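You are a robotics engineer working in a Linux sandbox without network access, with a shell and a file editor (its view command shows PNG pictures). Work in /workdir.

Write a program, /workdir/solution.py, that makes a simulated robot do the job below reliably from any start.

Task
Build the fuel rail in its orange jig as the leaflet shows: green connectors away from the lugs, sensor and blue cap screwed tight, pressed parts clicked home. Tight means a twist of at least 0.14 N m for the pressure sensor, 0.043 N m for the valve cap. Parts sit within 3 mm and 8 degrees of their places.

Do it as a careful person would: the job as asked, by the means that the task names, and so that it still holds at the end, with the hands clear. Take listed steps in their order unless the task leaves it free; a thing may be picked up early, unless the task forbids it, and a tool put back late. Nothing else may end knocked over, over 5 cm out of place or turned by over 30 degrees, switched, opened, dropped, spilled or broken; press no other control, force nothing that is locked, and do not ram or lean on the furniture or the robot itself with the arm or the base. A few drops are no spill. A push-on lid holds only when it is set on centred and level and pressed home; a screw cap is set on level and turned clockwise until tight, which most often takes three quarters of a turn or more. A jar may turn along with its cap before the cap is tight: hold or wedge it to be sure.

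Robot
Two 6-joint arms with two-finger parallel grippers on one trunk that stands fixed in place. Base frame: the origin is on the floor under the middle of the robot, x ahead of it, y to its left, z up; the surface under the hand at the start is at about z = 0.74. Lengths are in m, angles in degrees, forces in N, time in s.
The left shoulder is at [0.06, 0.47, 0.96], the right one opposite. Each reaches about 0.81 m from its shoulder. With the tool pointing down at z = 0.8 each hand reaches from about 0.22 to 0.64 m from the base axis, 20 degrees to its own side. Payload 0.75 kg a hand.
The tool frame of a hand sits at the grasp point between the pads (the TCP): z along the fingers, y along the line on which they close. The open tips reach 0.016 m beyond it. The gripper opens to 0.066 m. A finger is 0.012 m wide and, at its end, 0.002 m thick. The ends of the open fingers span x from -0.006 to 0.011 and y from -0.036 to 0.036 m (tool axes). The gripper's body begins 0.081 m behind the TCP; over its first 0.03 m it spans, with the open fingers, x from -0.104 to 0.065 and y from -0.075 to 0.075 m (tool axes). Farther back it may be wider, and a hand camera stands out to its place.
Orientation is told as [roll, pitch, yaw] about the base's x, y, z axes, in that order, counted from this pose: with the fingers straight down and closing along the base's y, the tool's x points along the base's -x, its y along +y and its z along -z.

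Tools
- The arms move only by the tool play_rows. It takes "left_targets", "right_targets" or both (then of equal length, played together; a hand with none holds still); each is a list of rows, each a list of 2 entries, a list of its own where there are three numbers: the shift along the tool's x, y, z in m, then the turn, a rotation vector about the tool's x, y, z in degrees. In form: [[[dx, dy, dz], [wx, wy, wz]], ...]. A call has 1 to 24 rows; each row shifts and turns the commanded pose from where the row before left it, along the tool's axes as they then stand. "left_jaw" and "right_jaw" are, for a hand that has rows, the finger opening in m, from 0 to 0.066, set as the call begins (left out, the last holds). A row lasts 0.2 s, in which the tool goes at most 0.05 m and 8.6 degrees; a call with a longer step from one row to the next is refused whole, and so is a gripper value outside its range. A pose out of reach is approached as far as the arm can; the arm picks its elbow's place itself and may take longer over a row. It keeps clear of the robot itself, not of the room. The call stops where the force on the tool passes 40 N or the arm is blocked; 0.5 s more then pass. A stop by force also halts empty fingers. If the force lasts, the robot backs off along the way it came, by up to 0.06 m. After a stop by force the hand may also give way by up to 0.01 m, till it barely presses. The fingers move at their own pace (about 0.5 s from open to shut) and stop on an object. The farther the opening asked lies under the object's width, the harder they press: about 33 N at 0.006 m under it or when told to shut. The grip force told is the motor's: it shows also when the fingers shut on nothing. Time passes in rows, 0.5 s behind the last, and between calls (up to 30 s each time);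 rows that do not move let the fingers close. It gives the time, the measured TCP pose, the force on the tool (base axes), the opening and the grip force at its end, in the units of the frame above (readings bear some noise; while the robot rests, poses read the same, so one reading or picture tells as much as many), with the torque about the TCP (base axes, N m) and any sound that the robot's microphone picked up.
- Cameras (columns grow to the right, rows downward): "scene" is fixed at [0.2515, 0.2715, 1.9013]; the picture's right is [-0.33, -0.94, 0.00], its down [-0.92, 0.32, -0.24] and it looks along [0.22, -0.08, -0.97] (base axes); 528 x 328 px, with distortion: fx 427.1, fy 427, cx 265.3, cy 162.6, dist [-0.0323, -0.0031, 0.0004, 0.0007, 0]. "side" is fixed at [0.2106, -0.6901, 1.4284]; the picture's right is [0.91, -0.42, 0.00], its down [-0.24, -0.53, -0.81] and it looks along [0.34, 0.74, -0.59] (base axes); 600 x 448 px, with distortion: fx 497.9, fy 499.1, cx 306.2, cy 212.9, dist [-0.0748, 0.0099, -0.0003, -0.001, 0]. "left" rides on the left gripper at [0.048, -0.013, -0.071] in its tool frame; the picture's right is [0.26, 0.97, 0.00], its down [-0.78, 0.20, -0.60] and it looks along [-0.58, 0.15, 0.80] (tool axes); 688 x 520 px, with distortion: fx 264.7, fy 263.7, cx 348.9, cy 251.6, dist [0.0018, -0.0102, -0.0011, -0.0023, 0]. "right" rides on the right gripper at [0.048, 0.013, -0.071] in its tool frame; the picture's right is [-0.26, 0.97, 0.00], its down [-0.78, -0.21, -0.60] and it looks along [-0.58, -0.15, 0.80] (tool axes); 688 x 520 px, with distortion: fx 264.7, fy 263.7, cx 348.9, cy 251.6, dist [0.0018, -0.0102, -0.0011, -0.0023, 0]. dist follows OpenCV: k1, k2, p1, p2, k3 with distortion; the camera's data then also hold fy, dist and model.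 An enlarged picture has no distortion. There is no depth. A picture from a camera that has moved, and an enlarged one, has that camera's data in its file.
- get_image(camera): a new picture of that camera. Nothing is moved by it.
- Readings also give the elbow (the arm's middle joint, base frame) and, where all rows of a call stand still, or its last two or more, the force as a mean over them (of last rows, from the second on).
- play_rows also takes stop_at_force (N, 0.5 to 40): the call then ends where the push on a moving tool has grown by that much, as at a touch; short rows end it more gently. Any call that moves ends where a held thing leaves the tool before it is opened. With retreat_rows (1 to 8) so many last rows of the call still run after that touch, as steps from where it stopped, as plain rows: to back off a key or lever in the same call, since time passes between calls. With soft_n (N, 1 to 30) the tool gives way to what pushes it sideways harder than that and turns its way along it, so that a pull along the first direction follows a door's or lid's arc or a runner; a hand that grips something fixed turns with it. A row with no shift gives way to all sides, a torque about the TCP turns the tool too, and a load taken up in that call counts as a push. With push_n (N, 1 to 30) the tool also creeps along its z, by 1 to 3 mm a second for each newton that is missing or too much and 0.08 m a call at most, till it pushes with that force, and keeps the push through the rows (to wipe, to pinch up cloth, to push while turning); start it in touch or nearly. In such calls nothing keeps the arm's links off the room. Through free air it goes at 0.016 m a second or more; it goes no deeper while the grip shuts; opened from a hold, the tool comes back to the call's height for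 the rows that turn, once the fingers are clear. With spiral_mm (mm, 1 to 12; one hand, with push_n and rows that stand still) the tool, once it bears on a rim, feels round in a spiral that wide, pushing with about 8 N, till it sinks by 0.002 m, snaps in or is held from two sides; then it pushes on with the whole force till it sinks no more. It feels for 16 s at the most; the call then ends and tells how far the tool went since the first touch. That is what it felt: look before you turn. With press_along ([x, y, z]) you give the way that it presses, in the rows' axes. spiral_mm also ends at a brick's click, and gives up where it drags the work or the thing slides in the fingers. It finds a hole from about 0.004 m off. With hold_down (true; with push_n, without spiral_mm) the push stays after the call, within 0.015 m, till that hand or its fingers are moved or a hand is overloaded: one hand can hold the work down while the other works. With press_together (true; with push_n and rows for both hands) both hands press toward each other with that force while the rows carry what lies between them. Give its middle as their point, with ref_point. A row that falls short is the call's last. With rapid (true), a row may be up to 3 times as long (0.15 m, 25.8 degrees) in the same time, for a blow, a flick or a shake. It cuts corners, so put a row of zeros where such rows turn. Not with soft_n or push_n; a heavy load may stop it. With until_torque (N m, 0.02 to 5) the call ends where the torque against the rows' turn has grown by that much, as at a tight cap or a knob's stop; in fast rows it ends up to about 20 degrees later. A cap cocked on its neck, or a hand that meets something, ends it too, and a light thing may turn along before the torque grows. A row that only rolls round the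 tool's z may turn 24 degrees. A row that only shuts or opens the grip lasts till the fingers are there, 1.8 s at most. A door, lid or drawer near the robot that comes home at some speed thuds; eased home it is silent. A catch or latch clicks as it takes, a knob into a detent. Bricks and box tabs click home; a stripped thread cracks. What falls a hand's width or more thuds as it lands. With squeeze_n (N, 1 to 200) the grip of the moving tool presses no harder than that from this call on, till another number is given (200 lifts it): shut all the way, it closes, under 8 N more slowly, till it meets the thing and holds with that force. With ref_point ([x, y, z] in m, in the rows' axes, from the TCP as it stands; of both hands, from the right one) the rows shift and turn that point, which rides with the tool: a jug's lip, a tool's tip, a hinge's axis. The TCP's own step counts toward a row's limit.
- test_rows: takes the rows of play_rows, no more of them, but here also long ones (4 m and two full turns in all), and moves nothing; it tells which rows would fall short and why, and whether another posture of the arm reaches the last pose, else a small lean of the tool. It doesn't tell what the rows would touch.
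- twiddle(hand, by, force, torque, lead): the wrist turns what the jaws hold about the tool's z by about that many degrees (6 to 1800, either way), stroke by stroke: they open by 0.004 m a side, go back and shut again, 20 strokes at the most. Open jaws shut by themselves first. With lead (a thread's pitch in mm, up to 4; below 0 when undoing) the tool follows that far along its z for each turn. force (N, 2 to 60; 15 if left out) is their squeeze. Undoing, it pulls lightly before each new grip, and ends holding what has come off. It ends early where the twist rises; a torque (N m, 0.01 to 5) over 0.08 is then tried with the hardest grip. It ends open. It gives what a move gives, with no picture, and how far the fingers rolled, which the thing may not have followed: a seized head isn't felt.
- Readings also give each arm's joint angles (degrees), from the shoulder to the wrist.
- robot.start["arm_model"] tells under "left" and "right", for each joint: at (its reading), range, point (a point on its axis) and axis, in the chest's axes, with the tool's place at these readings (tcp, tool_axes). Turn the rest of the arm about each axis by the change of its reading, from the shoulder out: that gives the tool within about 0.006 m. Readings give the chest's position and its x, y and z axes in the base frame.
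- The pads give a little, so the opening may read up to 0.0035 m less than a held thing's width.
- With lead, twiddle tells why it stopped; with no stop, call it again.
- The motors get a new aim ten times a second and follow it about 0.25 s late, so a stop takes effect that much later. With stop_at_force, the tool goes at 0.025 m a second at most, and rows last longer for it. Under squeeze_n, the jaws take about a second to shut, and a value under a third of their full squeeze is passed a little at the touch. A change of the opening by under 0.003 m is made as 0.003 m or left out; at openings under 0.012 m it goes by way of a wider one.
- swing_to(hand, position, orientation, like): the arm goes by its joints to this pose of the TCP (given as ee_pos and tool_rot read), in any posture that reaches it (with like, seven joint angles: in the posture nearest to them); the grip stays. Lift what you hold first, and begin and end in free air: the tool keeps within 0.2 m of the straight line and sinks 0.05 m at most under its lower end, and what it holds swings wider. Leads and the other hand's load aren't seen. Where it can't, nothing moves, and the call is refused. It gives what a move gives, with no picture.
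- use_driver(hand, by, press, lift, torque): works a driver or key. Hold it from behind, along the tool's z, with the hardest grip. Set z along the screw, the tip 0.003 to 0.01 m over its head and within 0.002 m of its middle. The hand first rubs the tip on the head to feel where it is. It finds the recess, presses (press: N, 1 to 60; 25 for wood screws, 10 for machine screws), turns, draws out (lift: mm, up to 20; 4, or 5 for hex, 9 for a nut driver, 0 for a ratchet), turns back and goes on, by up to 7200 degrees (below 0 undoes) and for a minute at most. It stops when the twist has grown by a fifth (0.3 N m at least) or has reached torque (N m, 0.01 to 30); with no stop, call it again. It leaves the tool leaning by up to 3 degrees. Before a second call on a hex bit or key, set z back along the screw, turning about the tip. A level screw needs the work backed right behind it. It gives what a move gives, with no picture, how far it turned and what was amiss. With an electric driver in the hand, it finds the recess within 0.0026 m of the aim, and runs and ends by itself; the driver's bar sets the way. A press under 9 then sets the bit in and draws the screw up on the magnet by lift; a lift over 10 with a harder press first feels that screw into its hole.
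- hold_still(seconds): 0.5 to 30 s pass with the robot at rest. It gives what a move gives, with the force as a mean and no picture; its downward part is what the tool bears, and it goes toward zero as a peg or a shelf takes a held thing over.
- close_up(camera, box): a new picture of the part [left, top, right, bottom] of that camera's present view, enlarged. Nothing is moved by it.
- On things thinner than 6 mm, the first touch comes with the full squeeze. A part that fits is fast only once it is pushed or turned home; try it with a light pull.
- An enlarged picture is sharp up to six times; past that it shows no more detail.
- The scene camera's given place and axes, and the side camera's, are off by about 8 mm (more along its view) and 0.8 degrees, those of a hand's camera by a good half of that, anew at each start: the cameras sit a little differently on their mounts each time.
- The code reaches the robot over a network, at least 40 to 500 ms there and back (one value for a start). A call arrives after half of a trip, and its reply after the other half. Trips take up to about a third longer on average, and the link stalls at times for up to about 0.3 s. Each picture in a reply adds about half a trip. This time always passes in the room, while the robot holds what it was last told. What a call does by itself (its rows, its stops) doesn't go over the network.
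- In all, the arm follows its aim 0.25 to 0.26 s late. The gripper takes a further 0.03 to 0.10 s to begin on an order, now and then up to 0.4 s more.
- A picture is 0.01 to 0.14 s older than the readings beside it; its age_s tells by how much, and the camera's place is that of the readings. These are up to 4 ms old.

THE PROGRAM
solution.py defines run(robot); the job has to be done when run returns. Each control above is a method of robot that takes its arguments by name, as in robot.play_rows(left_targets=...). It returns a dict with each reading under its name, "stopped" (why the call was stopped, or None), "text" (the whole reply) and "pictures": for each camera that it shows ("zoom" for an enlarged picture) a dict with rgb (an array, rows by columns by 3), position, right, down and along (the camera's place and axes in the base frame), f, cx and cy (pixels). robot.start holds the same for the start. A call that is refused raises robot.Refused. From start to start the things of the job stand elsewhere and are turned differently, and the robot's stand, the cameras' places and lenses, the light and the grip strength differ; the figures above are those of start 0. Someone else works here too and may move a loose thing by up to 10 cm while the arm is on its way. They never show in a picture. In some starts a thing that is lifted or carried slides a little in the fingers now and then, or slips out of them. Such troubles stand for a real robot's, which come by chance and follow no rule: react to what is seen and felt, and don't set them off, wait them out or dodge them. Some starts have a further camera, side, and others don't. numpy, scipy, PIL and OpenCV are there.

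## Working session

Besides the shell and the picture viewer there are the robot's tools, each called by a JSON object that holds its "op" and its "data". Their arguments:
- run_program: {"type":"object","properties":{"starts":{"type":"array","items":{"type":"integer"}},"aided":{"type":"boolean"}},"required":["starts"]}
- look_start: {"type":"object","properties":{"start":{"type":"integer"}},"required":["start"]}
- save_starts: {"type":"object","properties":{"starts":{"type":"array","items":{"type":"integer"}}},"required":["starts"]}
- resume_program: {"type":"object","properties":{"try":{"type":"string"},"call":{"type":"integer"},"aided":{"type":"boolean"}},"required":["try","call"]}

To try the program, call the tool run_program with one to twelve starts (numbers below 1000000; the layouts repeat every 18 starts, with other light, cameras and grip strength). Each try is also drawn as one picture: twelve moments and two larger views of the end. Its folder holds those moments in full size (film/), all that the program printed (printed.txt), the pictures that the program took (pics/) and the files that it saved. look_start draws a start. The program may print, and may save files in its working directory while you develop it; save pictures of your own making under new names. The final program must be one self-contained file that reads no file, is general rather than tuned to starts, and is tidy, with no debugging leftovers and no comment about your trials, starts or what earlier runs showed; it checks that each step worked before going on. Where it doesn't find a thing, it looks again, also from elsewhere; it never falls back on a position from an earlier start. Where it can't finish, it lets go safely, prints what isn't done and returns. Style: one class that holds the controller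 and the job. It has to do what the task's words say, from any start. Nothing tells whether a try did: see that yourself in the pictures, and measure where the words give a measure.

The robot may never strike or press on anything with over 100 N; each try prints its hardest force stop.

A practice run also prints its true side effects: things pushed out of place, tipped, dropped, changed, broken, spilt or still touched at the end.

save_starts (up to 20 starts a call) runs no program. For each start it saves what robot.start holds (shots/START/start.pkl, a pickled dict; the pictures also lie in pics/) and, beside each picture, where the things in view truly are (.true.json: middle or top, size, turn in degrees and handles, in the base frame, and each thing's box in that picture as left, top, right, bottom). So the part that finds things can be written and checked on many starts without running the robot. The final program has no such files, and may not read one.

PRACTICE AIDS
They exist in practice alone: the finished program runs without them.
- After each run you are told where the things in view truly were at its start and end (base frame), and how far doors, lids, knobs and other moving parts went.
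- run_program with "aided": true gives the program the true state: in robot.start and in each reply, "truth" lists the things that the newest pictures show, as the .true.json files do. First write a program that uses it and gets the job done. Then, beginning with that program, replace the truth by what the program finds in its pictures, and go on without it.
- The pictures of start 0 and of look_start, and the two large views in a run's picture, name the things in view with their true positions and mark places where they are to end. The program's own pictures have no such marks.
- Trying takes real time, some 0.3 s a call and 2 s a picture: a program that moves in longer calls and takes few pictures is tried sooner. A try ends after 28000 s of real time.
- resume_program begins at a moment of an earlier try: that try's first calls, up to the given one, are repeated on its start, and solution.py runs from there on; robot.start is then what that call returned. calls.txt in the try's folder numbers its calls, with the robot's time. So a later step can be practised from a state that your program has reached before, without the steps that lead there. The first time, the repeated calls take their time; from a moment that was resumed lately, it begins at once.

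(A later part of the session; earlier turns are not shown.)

```bash
cd /workdir; grep -h -E "SHOVE|shoved" runs/0[45]*/log.txt | cut -c1-150; grep -n -E "SHOVE|shoved|STEP bush|take bush" runs/055_start63/log.txt runs/055_start45/log.txt | cut -c1-170; cat tmp/sim.py
```

```text
#106 t=168 cpu=49 SHOVE ring [62.3 68.5  0.2] room 12.5
#122 t=223 cpu=55 shoved (array([53.6, 68.1, -0.2]), 'room 6.4')
#504 t=1000 cpu=86 SHOVE bush [286.1 208.7   9.8] room inf
#519 t=1032 cpu=91 shoved (array([292. , 214.8,   8.7]), 'room inf')
#519 t=1032 cpu=91 SHOVE bush [292.  214.8   8.7] room inf
#533 t=1061 cpu=98 shoved (array([310.8, 205.6,  11.1]), 'room 3.8')
#504 t=0 cpu=8 SHOVE bush [286.1 208.7   9.8] room inf
#519 t=1038 cpu=15 shoved (array([293.3, 213.1,   9.5]), 'room inf')
#519 t=1038 cpu=15 SHOVE bush [293.3 213.1   9.5] room inf
#533 t=1065 cpu=23 shoved (array([306.5, 200.6,   9.5]), 'room 10.3')
#551 t=1091 cpu=24 SHOVE bush [311.8 283.4  10.2] room inf
#551 t=1091 cpu=25 shoved (array([311.8, 283.4,  10.2]), 'room inf')
#551 t=1091 cpu=25 SHOVE bush [311.8 283.4  10.2] room inf
#551 t=1091 cpu=25 shoved (array([311.8, 283.4,  10.2]), 'room inf')
#551 t=1091 cpu=26 SHOVE bush [311.8 283.4  10.2] room inf
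#551 t=1091 cpu=26 shoved (array([311.8, 283.4,  10.2]), 'room inf')
#551 t=1091 cpu=26 SHOVE bush [311.8 283.4  10.2] room inf
#551 t=1091 cpu=27 shoved (array([311.8, 283.4,  10.2]), 'room inf')
#551 t=1091 cpu=27 SHOVE bush [311.8 283.4  10.2] room inf
#551 t=1091 cpu=27 shoved (array([311.8, 283.4,  10.2]), 'room inf')
#551 t=1091 cpu=27 SHOVE bush [311.8 283.4  10.2] room inf
#551 t=1091 cpu=28 shoved (array([311.8, 283.4,  10.2]), 'room inf')
#551 t=1091 cpu=28 SHOVE bush [311.8 283.4  10.2] room inf
#551 t=1091 cpu=29 shoved (array([311.8, 283.4,  10.2]), 'room inf')
#551 t=1091 cpu=29 SHOVE bush [311.8 283.4  10.2] room inf
#551 t=1091 cpu=29 shoved (array([311.8, 283.4,  10.2]), 'room inf')
#551 t=1091 cpu=29 SHOVE bush [311.8 283.4  10.2] room inf
#551 t=1091 cpu=30 shoved (array([311.8, 283.4,  10.2]), 'room inf')
#551 t=1091 cpu=30 SHOVE bush [311.8 283.4  10.2] room inf
#551 t=1091 cpu=30 shoved (array([311.8, 283.4,  10.2]), 'room inf')
#551 t=1091 cpu=30 SHOVE bush [311.8 283.4  10.2] room inf
#551 t=1091 cpu=31 shoved (array([311.8, 283.4,  10.2]), 'room inf')
#551 t=1091 cpu=31 SHOVE bush [311.8 283.4  10.2] room inf
#551 t=1091 cpu=32 shoved (array([311.8, 283.4,  10.2]), 'room inf')
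#551 t=1091 cpu=32 SHOVE bush [311.8 283.4  10.2] room inf
#551 t=1091 cpu=32 shoved (array([311.8, 283.4,  10.2]), 'room inf')
#551 t=1091 cpu=32 SHOVE bush [311.8 283.4  10.2] room inf
#551 t=1091 cpu=33 shoved (array([311.8, 283.4,  10.2]), 'room inf')
#551 t=1091 cpu=33 SHOVE bush [311.8 283.4  10.2] room inf
#551 t=1091 cpu=33 shoved (array([311.8, 283.4,  10.2]), 'room inf')
#551 t=1091 cpu=33 SHOVE bush [311.8 283.4  10.2] room inf
#551 t=1091 cpu=34 shoved (array([311.8, 283.4,  10.2]), 'room inf')
#551 t=1091 cpu=34 SHOVE bush [311.8 283.4  10.2] room inf
#551 t=1091 cpu=34 shoved (array([311.8, 283.4,  10.2]), 'room inf')
#551 t=1091 cpu=34 SHOVE bush [311.8 283.4  10.2] room inf
#551 t=1091 cpu=35 shoved (array([311.8, 283.4,  10.2]), 'room inf')
#551 t=1091 cpu=35 SHOVE bush [311.8 283.4  10.2] room inf
#551 t=1091 cpu=36 shoved (array([311.8, 283.4,  10.2]), 'room inf')
#551 t=1091 cpu=36 SHOVE bush [311.8 283.4  10.2] room inf
#551 t=1091 cpu=36 shoved (array([311.8, 283.4,  10.2]), 'room inf')
#551 t=1091 cpu=36 SHOVE bush [311.8 283.4  10.2] room inf
#551 t=1091 cpu=37 shoved (array([311.8, 283.4,  10.2]), 'room inf')
#551 t=1091 cpu=37 SHOVE bush [311.8 283.4  10.2] room inf
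#551 t=1091 cpu=37 shoved (array([311.8, 283.4,  10.2]), 'room inf')
#551 t=1091 cpu=37 SHOVE bush [311.8 283.4  10.2] room inf
#551 t=1091 cpu=38 shoved (array([311.8, 283.4,  10.2]), 'room inf')
#551 t=1091 cpu=38 SHOVE bush [311.8 283.4  10.2] room inf
#551 t=1091 cpu=38 shoved (array([311.8, 283.4,  10.2]), 'room inf')
#551 t=1091 cpu=38 SHOVE bush [311.8 283.4  10.2] room inf
#551 t=1091 cpu=39 shoved (array([311.8, 283.4,  10.2]), 'room inf')
#551 t=1091 cpu=39 SHOVE bush [311.8 283.4  10.2] room inf
#551 t=1091 cpu=39 shoved (array([311.8, 283.4,  10.2]), 'room inf')
#551 t=1091 cpu=39 SHOVE bush [311.8 283.4  10.2] room inf
#551 t=1091 cpu=40 shoved (array([311.8, 283.4,  10.2]), 'room inf')
#551 t=1091 cpu=40 SHOVE bush [311.8 283.4  10.2] room inf
#551 t=1091 cpu=41 shoved (array([311.8, 283.4,  10.2]), 'room inf')
#551 t=1091 cpu=41 SHOVE bush [311.8 283.4  10.2] room inf
#551 t=1091 cpu=41 shoved (array([311.8, 283.4,  10.2]), 'room inf')
#551 t=1091 cpu=41 SHOVE bush [311.8 283.4  10.2] room inf
#551 t=1091 cpu=42 shoved (array([311.8, 283.4,  10.2]), 'room inf')
#551 t=1091 cpu=42 SHOVE bush [311.8 283.4  10.2] room inf
#551 t=1091 cpu=42 shoved (array([311.8, 283.4,  10.2]), 'room inf')
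#551 t=1091 cpu=42 SHOVE bush [311.8 283.4  10.2] room inf
#551 t=1091 cpu=43 shoved (array([311.8, 283.4,  10.2]), 'room inf')
#551 t=1091 cpu=43 SHOVE bush [311.8 283.4  10.2] room inf
#551 t=1091 cpu=43 shoved (array([311.8, 283.4,  10.2]), 'room inf')
#551 t=1091 cpu=43 SHOVE bush [311.8 283.4  10.2] room inf
#551 t=1091 cpu=44 shoved (array([311.8, 283.4,  10.2]), 'room inf')
#551 t=1091 cpu=44 SHOVE bush [311.8 283.4  10.2] room inf
#551 t=1091 cpu=45 shoved (array([311.8, 283.4,  10.2]), 'room inf')
#551 t=1091 cpu=45 SHOVE bush [311.8 283.4  10.2] room inf
#551 t=1091 cpu=45 shoved (array([311.8, 283.4,  10.2]), 'room inf')
#551 t=1091 cpu=45 SHOVE bush [311.8 283.4  10.2] room inf
#551 t=1091 cpu=46 shoved (array([311.8, 283.4,  10.2]), 'room inf')
#551 t=1091 cpu=46 SHOVE bush [311.8 283.4  10.2] room inf
#551 t=1091 cpu=46 shoved (array([311.8, 283.4,  10.2]), 'room inf')
#551 t=1091 cpu=46 SHOVE bush [311.8 283.4  10.2] room inf
#551 t=1091 cpu=47 shoved (array([311.8, 283.4,  10.2]), 'room inf')
#463 t=978 cpu=124 SHOVE bush [285.5 208.9   8.3] room inf
#478 t=1015 cpu=132 shoved (array([311. , 215.6,   9.4]), 'room 3.5')
#529 t=1113 cpu=144 SHOVE bush [120.6 211.5   8.9] room inf
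#529 t=1113 cpu=145 shoved (array([120.6, 211.5,   8.9]), 'room inf')
#529 t=1113 cpu=145 SHOVE bush [120.6 211.5   8.9] room inf
#529 t=1113 cpu=146 shoved (array([120.6, 211.5,   8.9]), 'room inf')
#529 t=1113 cpu=146 SHOVE bush [120.6 211.5   8.9] room inf
#529 t=1113 cpu=147 shoved (array([120.6, 211.5,   8.9]), 'room inf')
#529 t=1113 cpu=147 SHOVE bush [120.6 211.5   8.9] room inf
#529 t=1113 cpu=148 shoved (array([120.6, 211.5,   8.9]), 'room inf')
#529 t=1113 cpu=148 SHOVE bush [120.6 211.5   8.9] room inf
#529 t=1113 cpu=149 shoved (array([120.6, 211.5,   8.9]), 'room inf')
#529 t=1113 cpu=149 SHOVE bush [120.6 211.5   8.9] room inf
#529 t=1113 cpu=150 shoved (array([120.6, 211.5,   8.9]), 'room inf')
#529 t=1113 cpu=150 SHOVE bush [120.6 211.5   8.9] room inf
#529 t=1113 cpu=151 shoved (array([120.6, 211.5,   8.9]), 'room inf')
#529 t=1113 cpu=151 SHOVE bush [120.6 211.5   8.9] room inf
#529 t=1113 cpu=152 shoved (array([120.6, 211.5,   8.9]), 'room inf')
#529 t=1113 cpu=152 SHOVE bush [120.6 211.5   8.9] room inf
#529 t=1113 cpu=153 shoved (array([120.6, 211.5,   8.9]), 'room inf')
#529 t=1113 cpu=153 SHOVE bush [120.6 211.5   8.9] room inf
#529 t=1113 cpu=154 shoved (array([120.6, 211.5,   8.9]), 'room inf')
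#529 t=1113 cpu=154 SHOVE bush [120.6 211.5   8.9] room inf
#529 t=1113 cpu=155 shoved (array([120.6, 211.5,   8.9]), 'room inf')
#529 t=1113 cpu=155 SHOVE bush [120.6 211.5   8.9] room inf
#529 t=1113 cpu=156 shoved (array([120.6, 211.5,   8.9]), 'room inf')
#529 t=1113 cpu=156 SHOVE bush [120.6 211.5   8.9] room inf
#529 t=1113 cpu=157 shoved (array([120.6, 211.5,   8.9]), 'room inf')
#529 t=1113 cpu=157 SHOVE bush [120.6 211.5   8.9] room inf
#529 t=1113 cpu=158 shoved (array([120.6, 211.5,   8.9]), 'room inf')
#529 t=1113 cpu=158 SHOVE bush [120.6 211.5   8.9] room inf
#529 t=1113 cpu=159 shoved (array([120.6, 211.5,   8.9]), 'room inf')
#529 t=1113 cpu=159 SHOVE bush [120.6 211.5   8.9] room inf
#529 t=1113 cpu=160 shoved (array([120.6, 211.5,   8.9]), 'room inf')
#529 t=1113 cpu=160 SHOVE bush [120.6 211.5   8.9] room inf
#529 t=1113 cpu=161 shoved (array([120.6, 211.5,   8.9]), 'room inf')
#529 t=1113 cpu=161 SHOVE bush [120.6 211.5   8.9] room inf
#529 t=1113 cpu=162 shoved (array([120.6, 211.5,   8.9]), 'room inf')
#529 t=1113 cpu=162 SHOVE bush [120.6 211.5   8.9] room inf
#529 t=1113 cpu=163 shoved (array([120.6, 211.5,   8.9]), 'room inf')
#529 t=1113 cpu=163 SHOVE bush [120.6 211.5   8.9] room inf
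#529 t=1113 cpu=164 shoved (array([120.6, 211.5,   8.9]), 'room inf')
#529 t=1113 cpu=164 SHOVE bush [120.6 211.5   8.9] room inf
#529 t=1113 cpu=165 shoved (array([120.6, 211.5,   8.9]), 'room inf')
#529 t=1113 cpu=165 SHOVE bush [120.6 211.5   8.9] room inf
#529 t=1113 cpu=166 shoved (array([120.6, 211.5,   8.9]), 'room inf')
#529 t=1113 cpu=166 SHOVE bush [120.6 211.5   8.9] room inf
#529 t=1113 cpu=167 shoved (array([120.6, 211.5,   8.9]), 'room inf')
#529 t=1113 cpu=167 SHOVE bush [120.6 211.5   8.9] room inf
#529 t=1113 cpu=168 shoved (array([120.6, 211.5,   8.9]), 'room inf')
#529 t=1113 cpu=169 SHOVE bush [120.6 211.5   8.9] room inf
#529 t=1113 cpu=170 shoved (array([120.6, 211.5,   8.9]), 'room inf')
#529 t=1113 cpu=170 SHOVE bush [120.6 211.5   8.9] room inf
#529 t=1113 cpu=170 shoved (array([120.6, 211.5,   8.9]), 'room inf')
#529 t=1113 cpu=171 SHOVE bush [120.6 211.5   8.9] room inf
#529 t=1113 cpu=171 shoved (array([120.6, 211.5,   8.9]), 'room inf')
#529 t=1113 cpu=171 SHOVE bush [120.6 211.5   8.9] room inf
#529 t=1113 cpu=172 shoved (array([120.6, 211.5,   8.9]), 'room inf')
#529 t=1113 cpu=172 SHOVE bush [120.6 211.5   8.9] room inf
#529 t=1113 cpu=173 shoved (array([120.6, 211.5,   8.9]), 'room inf')
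#529 t=1113 cpu=173 SHOVE bush [120.6 211.5   8.9] room inf
#529 t=1113 cpu=174 shoved (array([120.6, 211.5,   8.9]), 'room inf')
#529 t=1113 cpu=174 SHOVE bush [120.6 211.5   8.9] room inf
#529 t=1113 cpu=175 shoved (array([120.6, 211.5,   8.9]), 'room inf')
#529 t=1113 cpu=175 SHOVE bush [120.6 211.5   8.9] room inf
#529 t=1113 cpu=176 shoved (array([120.6, 211.5,   8.9]), 'room inf')
#529 t=1113 cpu=176 SHOVE bush [120.6 211.5   8.9] room inf
#529 t=1113 cpu=177 shoved (array([120.6, 211.5,   8.9]), 'room inf')
#529 t=1113 cpu=177 SHOVE bush [120.6 211.5   8.9] room inf
#529 t=1113 cpu=178 shoved (array([120.6, 211.5,   8.9]), 'room inf')
#529 t=1113 cpu=178 SHOVE bush [120.6 211.5   8.9] room inf
#529 t=1113 cpu=179 shoved (array([120.6, 211.5,   8.9]), 'room inf')
#529 t=1113 cpu=180 SHOVE bush [120.6 211.5   8.9] room inf
#529 t=1113 cpu=180 shoved (array([120.6, 211.5,   8.9]), 'room inf')
#529 t=1113 cpu=181 SHOVE bush [120.6 211.5   8.9] room inf
#529 t=1113 cpu=181 shoved (array([120.6, 211.5,   8.9]), 'room inf')
#529 t=1113 cpu=181 SHOVE bush [120.6 211.5   8.9] room inf
#529 t=1113 cpu=182 shoved (array([120.6, 211.5,   8.9]), 'room inf')
#529 t=1113 cpu=182 SHOVE bush [120.6 211.5   8.9] room inf
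#529 t=1113 cpu=183 shoved (array([120.6, 211.5,   8.9]), 'room inf')
#529 t=1113 cpu=183 SHOVE bush [120.6 211.5   8.9] room inf
#529 t=1113 cpu=184 shoved (array([120.6, 211.5,   8.9]), 'room inf')
#529 t=1113 cpu=184 SHOVE bush [120.6 211.5   8.9] room inf
#529 t=1113 cpu=185 shoved (array([120.6, 211.5,   8.9]), 'room inf')
#529 t=1113 cpu=185 SHOVE bush [120.6 211.5   8.9] room inf
#529 t=1113 cpu=186 shoved (array([120.6, 211.5,   8.9]), 'room inf')
#529 t=1113 cpu=186 SHOVE bush [120.6 211.5   8.9] room inf
#529 t=1113 cpu=187 shoved (array([120.6, 211.5,   8.9]), 'room inf')
#529 t=1113 cpu=187 SHOVE bush [120.6 211.5   8.9] room inf
#529 t=1113 cpu=188 shoved (array([120.6, 211.5,   8.9]), 'room inf')
#529 t=1113 cpu=188 SHOVE bush [120.6 211.5   8.9] room inf
#529 t=1113 cpu=189 shoved (array([120.6, 211.5,   8.9]), 'room inf')
#529 t=1113 cpu=189 SHOVE bush [120.6 211.5   8.9] room inf
#529 t=1113 cpu=190 shoved (array([120.6, 211.5,   8.9]), 'room inf')
#529 t=1113 cpu=190 SHOVE bush [120.6 211.5   8.9] room inf
#529 t=1113 cpu=191 shoved (array([120.6, 211.5,   8.9]), 'room inf')
#529 t=1113 cpu=191 SHOVE bush [120.6 211.5   8.9] room inf
#529 t=1113 cpu=192 shoved (array([120.6, 211.5,   8.9]), 'room inf')
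#529 t=1113 cpu=192 SHOVE bush [120.6 211.5   8.9] room inf
#529 t=1113 cpu=193 shoved (array([120.6, 211.5,   8.9]), 'room inf')
#529 t=1113 cpu=193 SHOVE bush [120.6 211.5   8.9] room inf
#529 t=1113 cpu=194 shoved (array([120.6, 211.5,   8.9]), 'room inf')
#529 t=1113 cpu=194 SHOVE bush [120.6 211.5   8.9] room inf
#529 t=1113 cpu=195 shoved (array([120.6, 211.5,   8.9]), 'room inf')
#529 t=1113 cpu=195 SHOVE bush [120.6 211.5   8.9] room inf
#529 t=1113 cpu=196 shoved (array([120.6, 211.5,   8.9]), 'room inf')
#529 t=1113 cpu=196 SHOVE bush [120.6 211.5   8.9] room inf
#529 t=1113 cpu=197 shoved (array([120.6, 211.5,   8.9]), 'room inf')
#529 t=1113 cpu=197 SHOVE bush [120.6 211.5   8.9] room inf
#529 t=1113 cpu=198 shoved (array([120.6, 211.5,   8.9]), 'room inf')
#529 t=1113 cpu=198 SHOVE bush [120.6 211.5   8.9] room inf
#529 t=1113 cpu=199 shoved (array([120.6, 211.5,   8.9]), 'room inf')
#529 t=1113 cpu=199 SHOVE bush [120.6 211.5   8.9] room inf
#529 t=1113 cpu=200 shoved (array([120.6, 211.5,   8.9]), 'room inf')
#529 t=1113 cpu=200 SHOVE bush [120.6 211.5   8.9] room inf
#529 t=1113 cpu=201 shoved (array([120.6, 211.5,   8.9]), 'room inf')
#529 t=1113 cpu=201 SHOVE bush [120.6 211.5   8.9] room inf
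#529 t=1113 cpu=202 shoved (array([120.6, 211.5,   8.9]), 'room inf')
#529 t=1113 cpu=202 SHOVE bush [120.6 211.5   8.9] room inf
#529 t=1113 cpu=203 shoved (array([120.6, 211.5,   8.9]), 'room inf')
#529 t=1113 cpu=203 SHOVE bush [120.6 211.5   8.9] room inf
#529 t=1113 cpu=204 shoved (array([120.6, 211.5,   8.9]), 'room inf')
#529 t=1113 cpu=204 SHOVE bush [120.6 211.5   8.9] room inf
#529 t=1113 cpu=205 shoved (array([120.6, 211.5,   8.9]), 'room inf')
#529 t=1113 cpu=205 SHOVE bush [120.6 211.5   8.9] room inf
#529 t=1113 cpu=206 shoved (array([120.6, 211.5,   8.9]), 'room inf')
#529 t=1113 cpu=206 SHOVE bush [120.6 211.5   8.9] room inf
#529 t=1113 cpu=206 shoved (array([120.6, 211.5,   8.9]), 'room inf')
#529 t=1113 cpu=207 SHOVE bush [120.6 211.5   8.9] room inf
#529 t=1113 cpu=208 shoved (array([120.6, 211.5,   8.9]), 'room inf')
#529 t=1113 cpu=208 SHOVE bush [120.6 211.5   8.9] room inf
#529 t=1113 cpu=208 shoved (array([120.6, 211.5,   8.9]), 'room inf')
#529 t=1113 cpu=208 SHOVE bush [120.6 211.5   8.9] room inf
#529 t=1113 cpu=209 shoved (array([120.6, 211.5,   8.9]), 'room inf')
#529 t=1113 cpu=209 SHOVE bush [120.6 211.5   8.9] room inf
#529 t=1113 cpu=210 shoved (array([120.6, 211.5,   8.9]), 'room inf')
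#529 t=1113 cpu=210 SHOVE bush [120.6 211.5   8.9] room inf
#529 t=1113 cpu=211 shoved (array([120.6, 211.5,   8.9]), 'room inf')
#529 t=1113 cpu=211 SHOVE bush [120.6 211.5   8.9] room inf
#529 t=1113 cpu=212 shoved (array([120.6, 211.5,   8.9]), 'room inf')
#529 t=1113 cpu=212 SHOVE bush [120.6 211.5   8.9] room inf
#529 t=1113 cpu=213 shoved (array([120.6, 211.5,   8.9]), 'room inf')
#529 t=1113 cpu=213 SHOVE bush [120.6 211.5   8.9] room inf
#529 t=1113 cpu=214 shoved (array([120.6, 211.5,   8.9]), 'room inf')
#529 t=1113 cpu=214 SHOVE bush [120.6 211.5   8.9] room inf
< truncated lines 234-394 >
...6.1,    5.9]), 'room inf')
#719 t=1461 cpu=323 SHOVE injector [-316.4  246.1    5.9] room inf
#719 t=1461 cpu=324 shoved (array([-316.4,  246.1,    5.9]), 'room inf')
#719 t=1461 cpu=324 SHOVE injector [-316.4  246.1    5.9] room inf
#719 t=1461 cpu=326 shoved (array([-316.4,  246.1,    5.9]), 'room inf')
#719 t=1461 cpu=326 SHOVE injector [-316.4  246.1    5.9] room inf
#719 t=1461 cpu=328 shoved (array([-316.4,  246.1,    5.9]), 'room inf')
#719 t=1461 cpu=328 SHOVE injector [-316.4  246.1    5.9] room inf
#719 t=1461 cpu=330 shoved (array([-316.4,  246.1,    5.9]), 'room inf')
#719 t=1461 cpu=330 SHOVE injector [-316.4  246.1    5.9] room inf
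#719 t=1461 cpu=332 shoved (array([-316.4,  246.1,    5.9]), 'room inf')
#719 t=1461 cpu=332 SHOVE injector [-316.4  246.1    5.9] room inf
#719 t=1461 cpu=334 shoved (array([-316.4,  246.1,    5.9]), 'room inf')
#719 t=1461 cpu=334 SHOVE injector [-316.4  246.1    5.9] room inf
#719 t=1461 cpu=336 shoved (array([-316.4,  246.1,    5.9]), 'room inf')
#719 t=1461 cpu=336 SHOVE injector [-316.4  246.1    5.9] room inf
#719 t=1461 cpu=338 shoved (array([-316.4,  246.1,    5.9]), 'room inf')
#719 t=1461 cpu=338 SHOVE injector [-316.4  246.1    5.9] room inf
#719 t=1461 cpu=340 shoved (array([-316.4,  246.1,    5.9]), 'room inf')
#719 t=1461 cpu=340 SHOVE injector [-316.4  246.1    5.9] room inf
#719 t=1461 cpu=342 shoved (array([-316.4,  246.1,    5.9]), 'room inf')
#719 t=1461 cpu=342 SHOVE injector [-316.4  246.1    5.9] room inf
#719 t=1461 cpu=344 shoved (array([-316.4,  246.1,    5.9]), 'room inf')
#719 t=1461 cpu=344 SHOVE injector [-316.4  246.1    5.9] room inf
#719 t=1461 cpu=346 shoved (array([-316.4,  246.1,    5.9]), 'room inf')
#719 t=1461 cpu=346 SHOVE injector [-316.4  246.1    5.9] room inf
#719 t=1461 cpu=348 shoved (array([-316.4,  246.1,    5.9]), 'room inf')
#719 t=1461 cpu=348 SHOVE injector [-316.4  246.1    5.9] room inf
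#719 t=1461 cpu=350 shoved (array([-316.4,  246.1,    5.9]), 'room inf')
#719 t=1461 cpu=350 SHOVE injector [-316.4  246.1    5.9] room inf
#719 t=1461 cpu=352 shoved (array([-316.4,  246.1,    5.9]), 'room inf')
#719 t=1461 cpu=352 SHOVE injector [-316.4  246.1    5.9] room inf
#719 t=1461 cpu=354 shoved (array([-316.4,  246.1,    5.9]), 'room inf')
#719 t=1461 cpu=354 SHOVE injector [-316.4  246.1    5.9] room inf
#719 t=1461 cpu=356 shoved (array([-316.4,  246.1,    5.9]), 'room inf')
#719 t=1461 cpu=356 SHOVE injector [-316.4  246.1    5.9] room inf
#719 t=1461 cpu=358 shoved (array([-316.4,  246.1,    5.9]), 'room inf')
#546 t=1135 cpu=136 SHOVE bush [285.6 208.3  11. ] room inf
#561 t=1171 cpu=143 shoved (array([300.8, 218. ,   8.4]), 'room inf')
#561 t=1171 cpu=143 SHOVE bush [300.8 218.    8.4] room inf
#584 t=1210 cpu=152 shoved None
#658 t=1453 cpu=176 SHOVE injector [-347.7  233.6    8.9] room 13.0
#658 t=1453 cpu=178 shoved (array([-347.7,  233.6,    8.9]), 'room 13.0')
#658 t=1453 cpu=178 SHOVE injector [-347.7  233.6    8.9] room 13.0
#658 t=1453 cpu=180 shoved (array([-347.7,  233.6,    8.9]), 'room 13.0')
#658 t=1453 cpu=180 SHOVE injector [-347.7  233.6    8.9] room 13.0
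#658 t=1453 cpu=183 shoved (array([-347.7,  233.6,    8.9]), 'room 13.0')
#658 t=1453 cpu=183 SHOVE injector [-347.7  233.6    8.9] room 13.0
#658 t=1453 cpu=185 shoved (array([-347.7,  233.6,    8.9]), 'room 13.0')
#844 t=1841 cpu=226 SHOVE ring [-96.1  75.    0. ] room 6.8
#844 t=1841 cpu=231 shoved (array([-96.1,  75. ,   0. ]), 'room 6.8')
#844 t=1841 cpu=231 SHOVE ring [-96.1  75.    0. ] room 6.8
#858 t=1876 cpu=237 shoved (array([-100.2,   75.1,   -0.3]), 'room 10.6')
#858 t=1876 cpu=237 SHOVE ring [-100.2   75.1   -0.3] room 10.6
#872 t=1905 cpu=244 shoved (array([-80.8,  81.2,  -0.2]), 'room 2.9')
#105 t=188 cpu=59 SHOVE ring [62.2 68.3  0. ] room 12.8
#121 t=249 cpu=65 shoved (array([59.2, 68.8, -0.3]), 'room 13.2')
#121 t=249 cpu=65 SHOVE ring [59.2 68.8 -0.3] room 13.2
#135 t=277 cpu=71 shoved (array([51.9, 70. , -0.2]), 'room 5.0')
#143 t=291 cpu=71 SHOVE ring [51.5 70.5 -0.2] room 9.2
#158 t=322 cpu=77 shoved (array([32.1, 70.1, -0.2]), 'room 3.4')
#227 t=439 cpu=83 SHOVE bush [103.9  30.8  16.6] room inf
#227 t=439 cpu=86 shoved (array([103.9,  30.8,  16.6]), 'room inf')
#227 t=439 cpu=87 SHOVE bush [103.9  30.8  16.6] room inf
#227 t=439 cpu=90 shoved (array([103.9,  30.8,  16.6]), 'room inf')
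#227 t=439 cpu=90 SHOVE bush [103.9  30.8  16.6] room inf
#227 t=439 cpu=93 shoved (array([103.9,  30.8,  16.6]), 'room inf')
#227 t=439 cpu=93 SHOVE bush [103.9  30.8  16.6] room inf
#227 t=439 cpu=97 shoved (array([103.9,  30.8,  16.6]), 'room inf')
#227 t=439 cpu=97 SHOVE bush [103.9  30.8  16.6] room inf
#227 t=439 cpu=100 shoved (array([103.9,  30.8,  16.6]), 'room inf')
#227 t=439 cpu=100 SHOVE bush [103.9  30.8  16.6] room inf
#227 t=439 cpu=104 shoved (array([103.9,  30.8,  16.6]), 'room inf')
#227 t=439 cpu=104 SHOVE bush [103.9  30.8  16.6] room inf
#227 t=439 cpu=108 shoved (array([103.9,  30.8,  16.6]), 'room inf')
#227 t=439 cpu=108 SHOVE bush [103.9  30.8  16.6] room inf
#227 t=439 cpu=111 shoved (array([103.9,  30.8,  16.6]), 'room inf')
#227 t=439 cpu=111 SHOVE bush [103.9  30.8  16.6] room inf
#227 t=439 cpu=115 shoved (array([103.9,  30.8,  16.6]), 'room inf')
#227 t=439 cpu=115 SHOVE bush [103.9  30.8  16.6] room inf
#227 t=439 cpu=118 shoved (array([103.9,  30.8,  16.6]), 'room inf')
#227 t=439 cpu=118 SHOVE bush [103.9  30.8  16.6] room inf
#227 t=439 cpu=122 shoved (array([103.9,  30.8,  16.6]), 'room inf')
#227 t=439 cpu=122 SHOVE bush [103.9  30.8  16.6] room inf
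#227 t=439 cpu=126 shoved (array([103.9,  30.8,  16.6]), 'room inf')
#227 t=439 cpu=126 SHOVE bush [286.5 208.9   9.1] room inf
#242 t=493 cpu=132 shoved (array([303.6, 216.8,   8.6]), 'room inf')
#255 t=529 cpu=145 SHOVE bush [303.6 216.8   8.6] room inf
#269 t=559 cpu=154 shoved (array([318.6, 205. ,   8. ]), 'room 8.3')
#269 t=559 cpu=154 SHOVE bush [318.6 205.    8. ] room 8.3
#283 t=582 cpu=158 shoved (array([319.6, 183.4,   9.8]), 'room 9.6')
runs/055_start63/log.txt:128:#502 t=1057 cpu=131 STEP bush [-93.  26.]
runs/055_start63/log.txt:129:#502 t=1057 cpu=132 take bush [410.2 124.9   8.8] tilt 91
runs/055_start63/log.txt:144:#546 t=1135 cpu=134 STEP bush [93. 26.]
runs/055_start63/log.txt:146:#546 t=1135 cpu=136 SHOVE bush [285.6 208.3  11. ] room inf
runs/055_start63/log.txt:152:#561 t=1171 cpu=143 shoved (array([300.8, 218. ,   8.4]), 'room inf')
runs/055_start63/log.txt:153:#561 t=1171 cpu=143 SHOVE bush [300.8 218.    8.4] room inf
runs/055_start63/log.txt:162:#584 t=1210 cpu=152 shoved None
runs/055_start45/log.txt:107:#468 t=964 cpu=136 STEP bush [-93.  26.]
runs/055_start45/log.txt:108:#468 t=964 cpu=138 take bush [410.1 124.8   9.3] tilt 93
runs/055_start45/log.txt:123:#509 t=1041 cpu=139 STEP bush [93. 26.]
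runs/055_start45/log.txt:125:#509 t=1041 cpu=141 SHOVE bush [286.6 208.8   9. ] room inf
runs/055_start45/log.txt:131:#524 t=1077 cpu=148 shoved (array([301.6, 216.6,   8.9]), 'room 6.3')
runs/055_start45/log.txt:132:#524 t=1077 cpu=149 take bush [301.6 216.6   8.9] tilt 94
runs/055_start45/log.txt:137:#536 t=1107 cpu=155 take bush [  64.  -243.7    9.2] tilt 90
"""Ideal-physics planner check: python3 tmp/sim.py [-v] seeds...  (seeds < 18: real layouts)"""
import sys; ARGS=sys.argv[1:]; sys.argv=['x']
exec(open('/workdir/tmp/bench.py').read())
VERBOSE='-v' in ARGS
REAL={}
def real(S):
    d,n0,n=survey_state(S); return d+'/state%04d.pkl'%n[-1]
class Sim(FuelRailJob):
    restore=classmethod(Dev.restore.__func__)
    def log(self,*a):
        self.events.append(' '.join(map(str,a)))
        if VERBOSE: print('   ',*a,flush=True)
    def anchor(self,arm): pass
    def call(self,*a,**k): pass
    def send(self,arm,aims,**k): return True
    def aims(self,arm,path,push=0.0):
        arm.q=path[-1]; return path,0
    def drive(self,arm,path,exact=False):
        path=self.spared(arm,path)
        poses=np.array([self.pose(arm,q) for q in path])
        bad=[q for q in path if ((q<JOINT_LIMITS[0]-4*DEG)|(q>JOINT_LIMITS[1]+4*DEG)).any()]
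        if bad: self.warn.append('limit %s %s'%(sys._getframe(1).f_code.co_name,(bad[0]/DEG).round()))
        jump=abs(np.diff([arm.q]+list(path),axis=0)).max()/DEG
        if arm.held and arm.held.kind=='rail' and jump>12: self.warn.append('jump %.0f %s'%(jump,sys._getframe(1).f_code.co_name))
        room=self.headroom(poses,HAND_SKIN,1).min()
        if room<0: self.warn.append('hand hits %s %.0f %s'%(sys._getframe(1).f_code.co_name,room,self.events[-1:]))
        if sys._getframe(1).f_code.co_name=='travel':
            rooms=self.headroom(poses,self.riders(arm),1); room=rooms.min(); k=rooms.argmin()
            if room<0 and not (arm.held and arm.held.kind=='bush' and k>=len(poses)-2):
                pts=carried(poses[k],self.riders(arm)); j=(pts[:,2]-self.heights(pts,1)).argmin()
                self.warn.append('travel hits %.0f %s row %d/%d at %s rider %s'%(room,self.events[-1:],k,len(poses),r1(pts[j]),r1(self.riders(arm)[j])))
        arm.q=path[-1]; self.moves+=1
        return True
    def move(self,arm,goal,step=20.0,exact=False):
        ok=super().move(arm,goal,step,exact)
        e=np.linalg.norm((self.pose(arm)-goal)[:3,3])
        if exact and e>2: self.warn.append('short %s %.0f'%(sys._getframe(1).f_code.co_name,e))
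        return ok
    def grip(self,arm,opening,**k):
        arm.jaw=opening; arm.opening=opening if opening else self.width
    def picture(self,arm,*a,**k): return Record(pose=self.pose(arm)@arm.camera)
    def follow(self,view,shape,pose,doubt,blockers): return Record(pose=np.reshape(pose,(-1,4,4))[0],merit=0.8)
    def survey(self,*a): self.log('survey')
    def close_on(self,arm,part,grasp,pose):
        g=grasps_of(part.kind); self.width=g.widths[grasp]
        self.log('close',part.kind,arm.name,r1(pose[:3,3]),'w',g.widths[grasp],'end',g.ends[grasp],'lean',round(g.leans[grasp]/DEG))
        self.grips+=1
        return super().close_on(arm,part,grasp,pose)
    def push(self,arm,goal,point,depth,most):
        self.move(arm,goal,5,True); self.clicked=most>9; self.log('push',arm.name,(arm.q/DEG).round(),'load %.2f'%shoulder_load(arm.q,4.0)); self.lanes+=['seat %s %s %.2f'%(arm.name[0],(arm.q/DEG).round().astype(int).tolist(),shoulder_load(arm.q,4.0))]*(len(self.lanes)<9 and arm.held is not None and arm.held.kind=='rail'); return 0.0
    def bear(self,*a): pass
    def covered(self,*a): return 0.0
    def look_for(self,part): self.log('look_for',part.kind,r1(part.pose[:3,3]),(self.arms[1].q/DEG).round())
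    def shove(self,part):
        self.log('SHOVE',part.kind,r1(part.pose[:3,3]),'room %.1f'%self.room_at(part)); self.warn.append('shove '+part.kind); super().shove(part)
    def tucked(self,arm,shoulder):
        path=super().tucked(arm,shoulder)
        if path is None: self.warn.append('no tuck')
        else:
            rolls=[slant(self.pose(arm,q)@arm.held.in_hand)/DEG for q in path]
            self.lanes.append('%s %s(%.2f)->%s load %.2f roll %.0f max %.0f n%d'%(arm.name[0],(arm.q/DEG).round().astype(int).tolist(),shoulder_load(arm.q,4.0),(path[-1]/DEG).round().astype(int).tolist(),shoulder_load(path[-1],4.0),rolls[-1],max(rolls),len(path))); self.log('tuck',self.lanes[-1])
        return path
    def plan_cant(self,step):
        s=super().plan_cant(step)
        if s is not None: self.log('cant',r1(s[:3,2]),r1(slant(s)/DEG))
        return s
    def travel(self,arm,goal,exact=False,alone=True):
        ok=super().travel(arm,goal,exact,alone)
        e=np.linalg.norm((self.pose(arm)-goal)[:3,3])
        if e>4 and sys._getframe(1).f_code.co_name!='hand_over': self.warn.append('travel short %s %.0f'%(sys._getframe(1).f_code.co_name,e))
        return ok
    def screw(self,arm,step,seat,height):
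        a,b=self.spin_range(arm,seat); self.log('range',round((a-b)/DEG))
        if a-b<85*DEG: self.warn.append('small range %d'%((a-b)/DEG))
        return True
    def inspect(self,arm,step):
        return Record(pose=step.seat,merit=0.8)
    def put_down(self,arm,fitting):
        part=arm.held; r=super().put_down(arm,fitting); self.log('put',r,None if part.pose is None else r1(part.pose[:3,3])); return r
    def set_aside(self,part):
        self.log('ASIDE',part.kind,r1(part.pose[:3,3])); self.asides+=1; return super().set_aside(part)
    def perform(self,step):
        self.log('STEP',step.kind,step.seat[:2,3]); g=self.grips; ok=super().perform(step)
        if step.kind=='rail': self.rail_grips=sum(e.startswith('close rail') for e in self.events)
        return ok
def layout(seed):
    r=R(); r.start=pickle.load(open(os.path.dirname(real(0))+'/tape.pkl','rb'))[2]
    job=Sim.restore(r,real(seed%18))
    if not REAL:
        REAL.update(pickle.load(open('/workdir/tmp/real.pkl','rb')) if os.path.exists('/workdir/tmp/real.pkl') else {})
    if not REAL:
        for S in range(18):
            for p in offline(real(S)).parts:
                if p.pose is not None: REAL.setdefault(p.kind,[]).append(p.pose)
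        pickle.dump(REAL,open('/workdir/tmp/real.pkl','wb'))
    rng=np.random.default_rng(seed)
    if seed==10: [p for p in job.parts if p.pose is None][0].pose=shift(-24,91,8.9)@turn('z',1.5)@turn('y',np.pi/2)
    if seed>=18:
        for p in job.parts: p.pose=None
        for p in job.parts:
            for _ in range(1000):
                pose=REAL[p.kind][rng.integers(len(REAL[p.kind]))].copy()
                mid=carried(pose,p.drawing.middle); s=15 if p.kind=='rail' else 40
                yaw=rng.normal(0,0.08)+np.pi*(rng.random()<0.2) if p.kind=='rail' else rng.uniform(0,7)
                pose=shift(*(mid[:2]+rng.normal(0,s,2)))@turn('z',yaw)@shift(*-mid[:2])@pose
                pts=carried(pose,p.drawing.skin); low=pts[:,2].min()
                g=job.ground(carried(pose,p.drawing.middle)); pose=shift(z=g-low)@pose; pts=carried(pose,p.drawing.skin)
                if (job.heights(pts,3)<=g).all() and job.on_bench(pts,25).all() and min(np.linalg.norm(job.shoulder(a)[:2]-pose[:2,3]) for a in job.arms)<740:
                    p.pose=pose; break
    job.events,job.warn,job.moves,job.grips,job.asides,job.rail_grips=[],[],0,0,0,0
    job.get_ready=lambda: True; job.lanes=[]
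    if '-r' in ARGS: job.perform=lambda step,f=job.perform: f(step) and False
    for a in job.arms: a.held=None
    return job
if ARGS and ARGS[-1].isdigit():
  import io,contextlib
  for seed in [int(a) for a in ARGS if a.isdigit()]:
    job=layout(seed); t=time.process_time(); out=io.StringIO()
    with contextlib.redirect_stdout(sys.stdout if VERBOSE else out):
        try: job.run()
        except Exception: print(traceback.format_exc()[-700:])
    left=[s for s in job.steps if not s.done]
    print(seed,'OK' if not left else 'FAIL at %s %s'%(left[0].kind,left[0].seat[:2,3]),'%.0fs'%(time.process_time()-t),'grips',job.grips,'rail',job.rail_grips,'asides',job.asides,job.warn[:4],job.lanes,out.getvalue() if 'Error' in out.getvalue() else '',flush=True)
```

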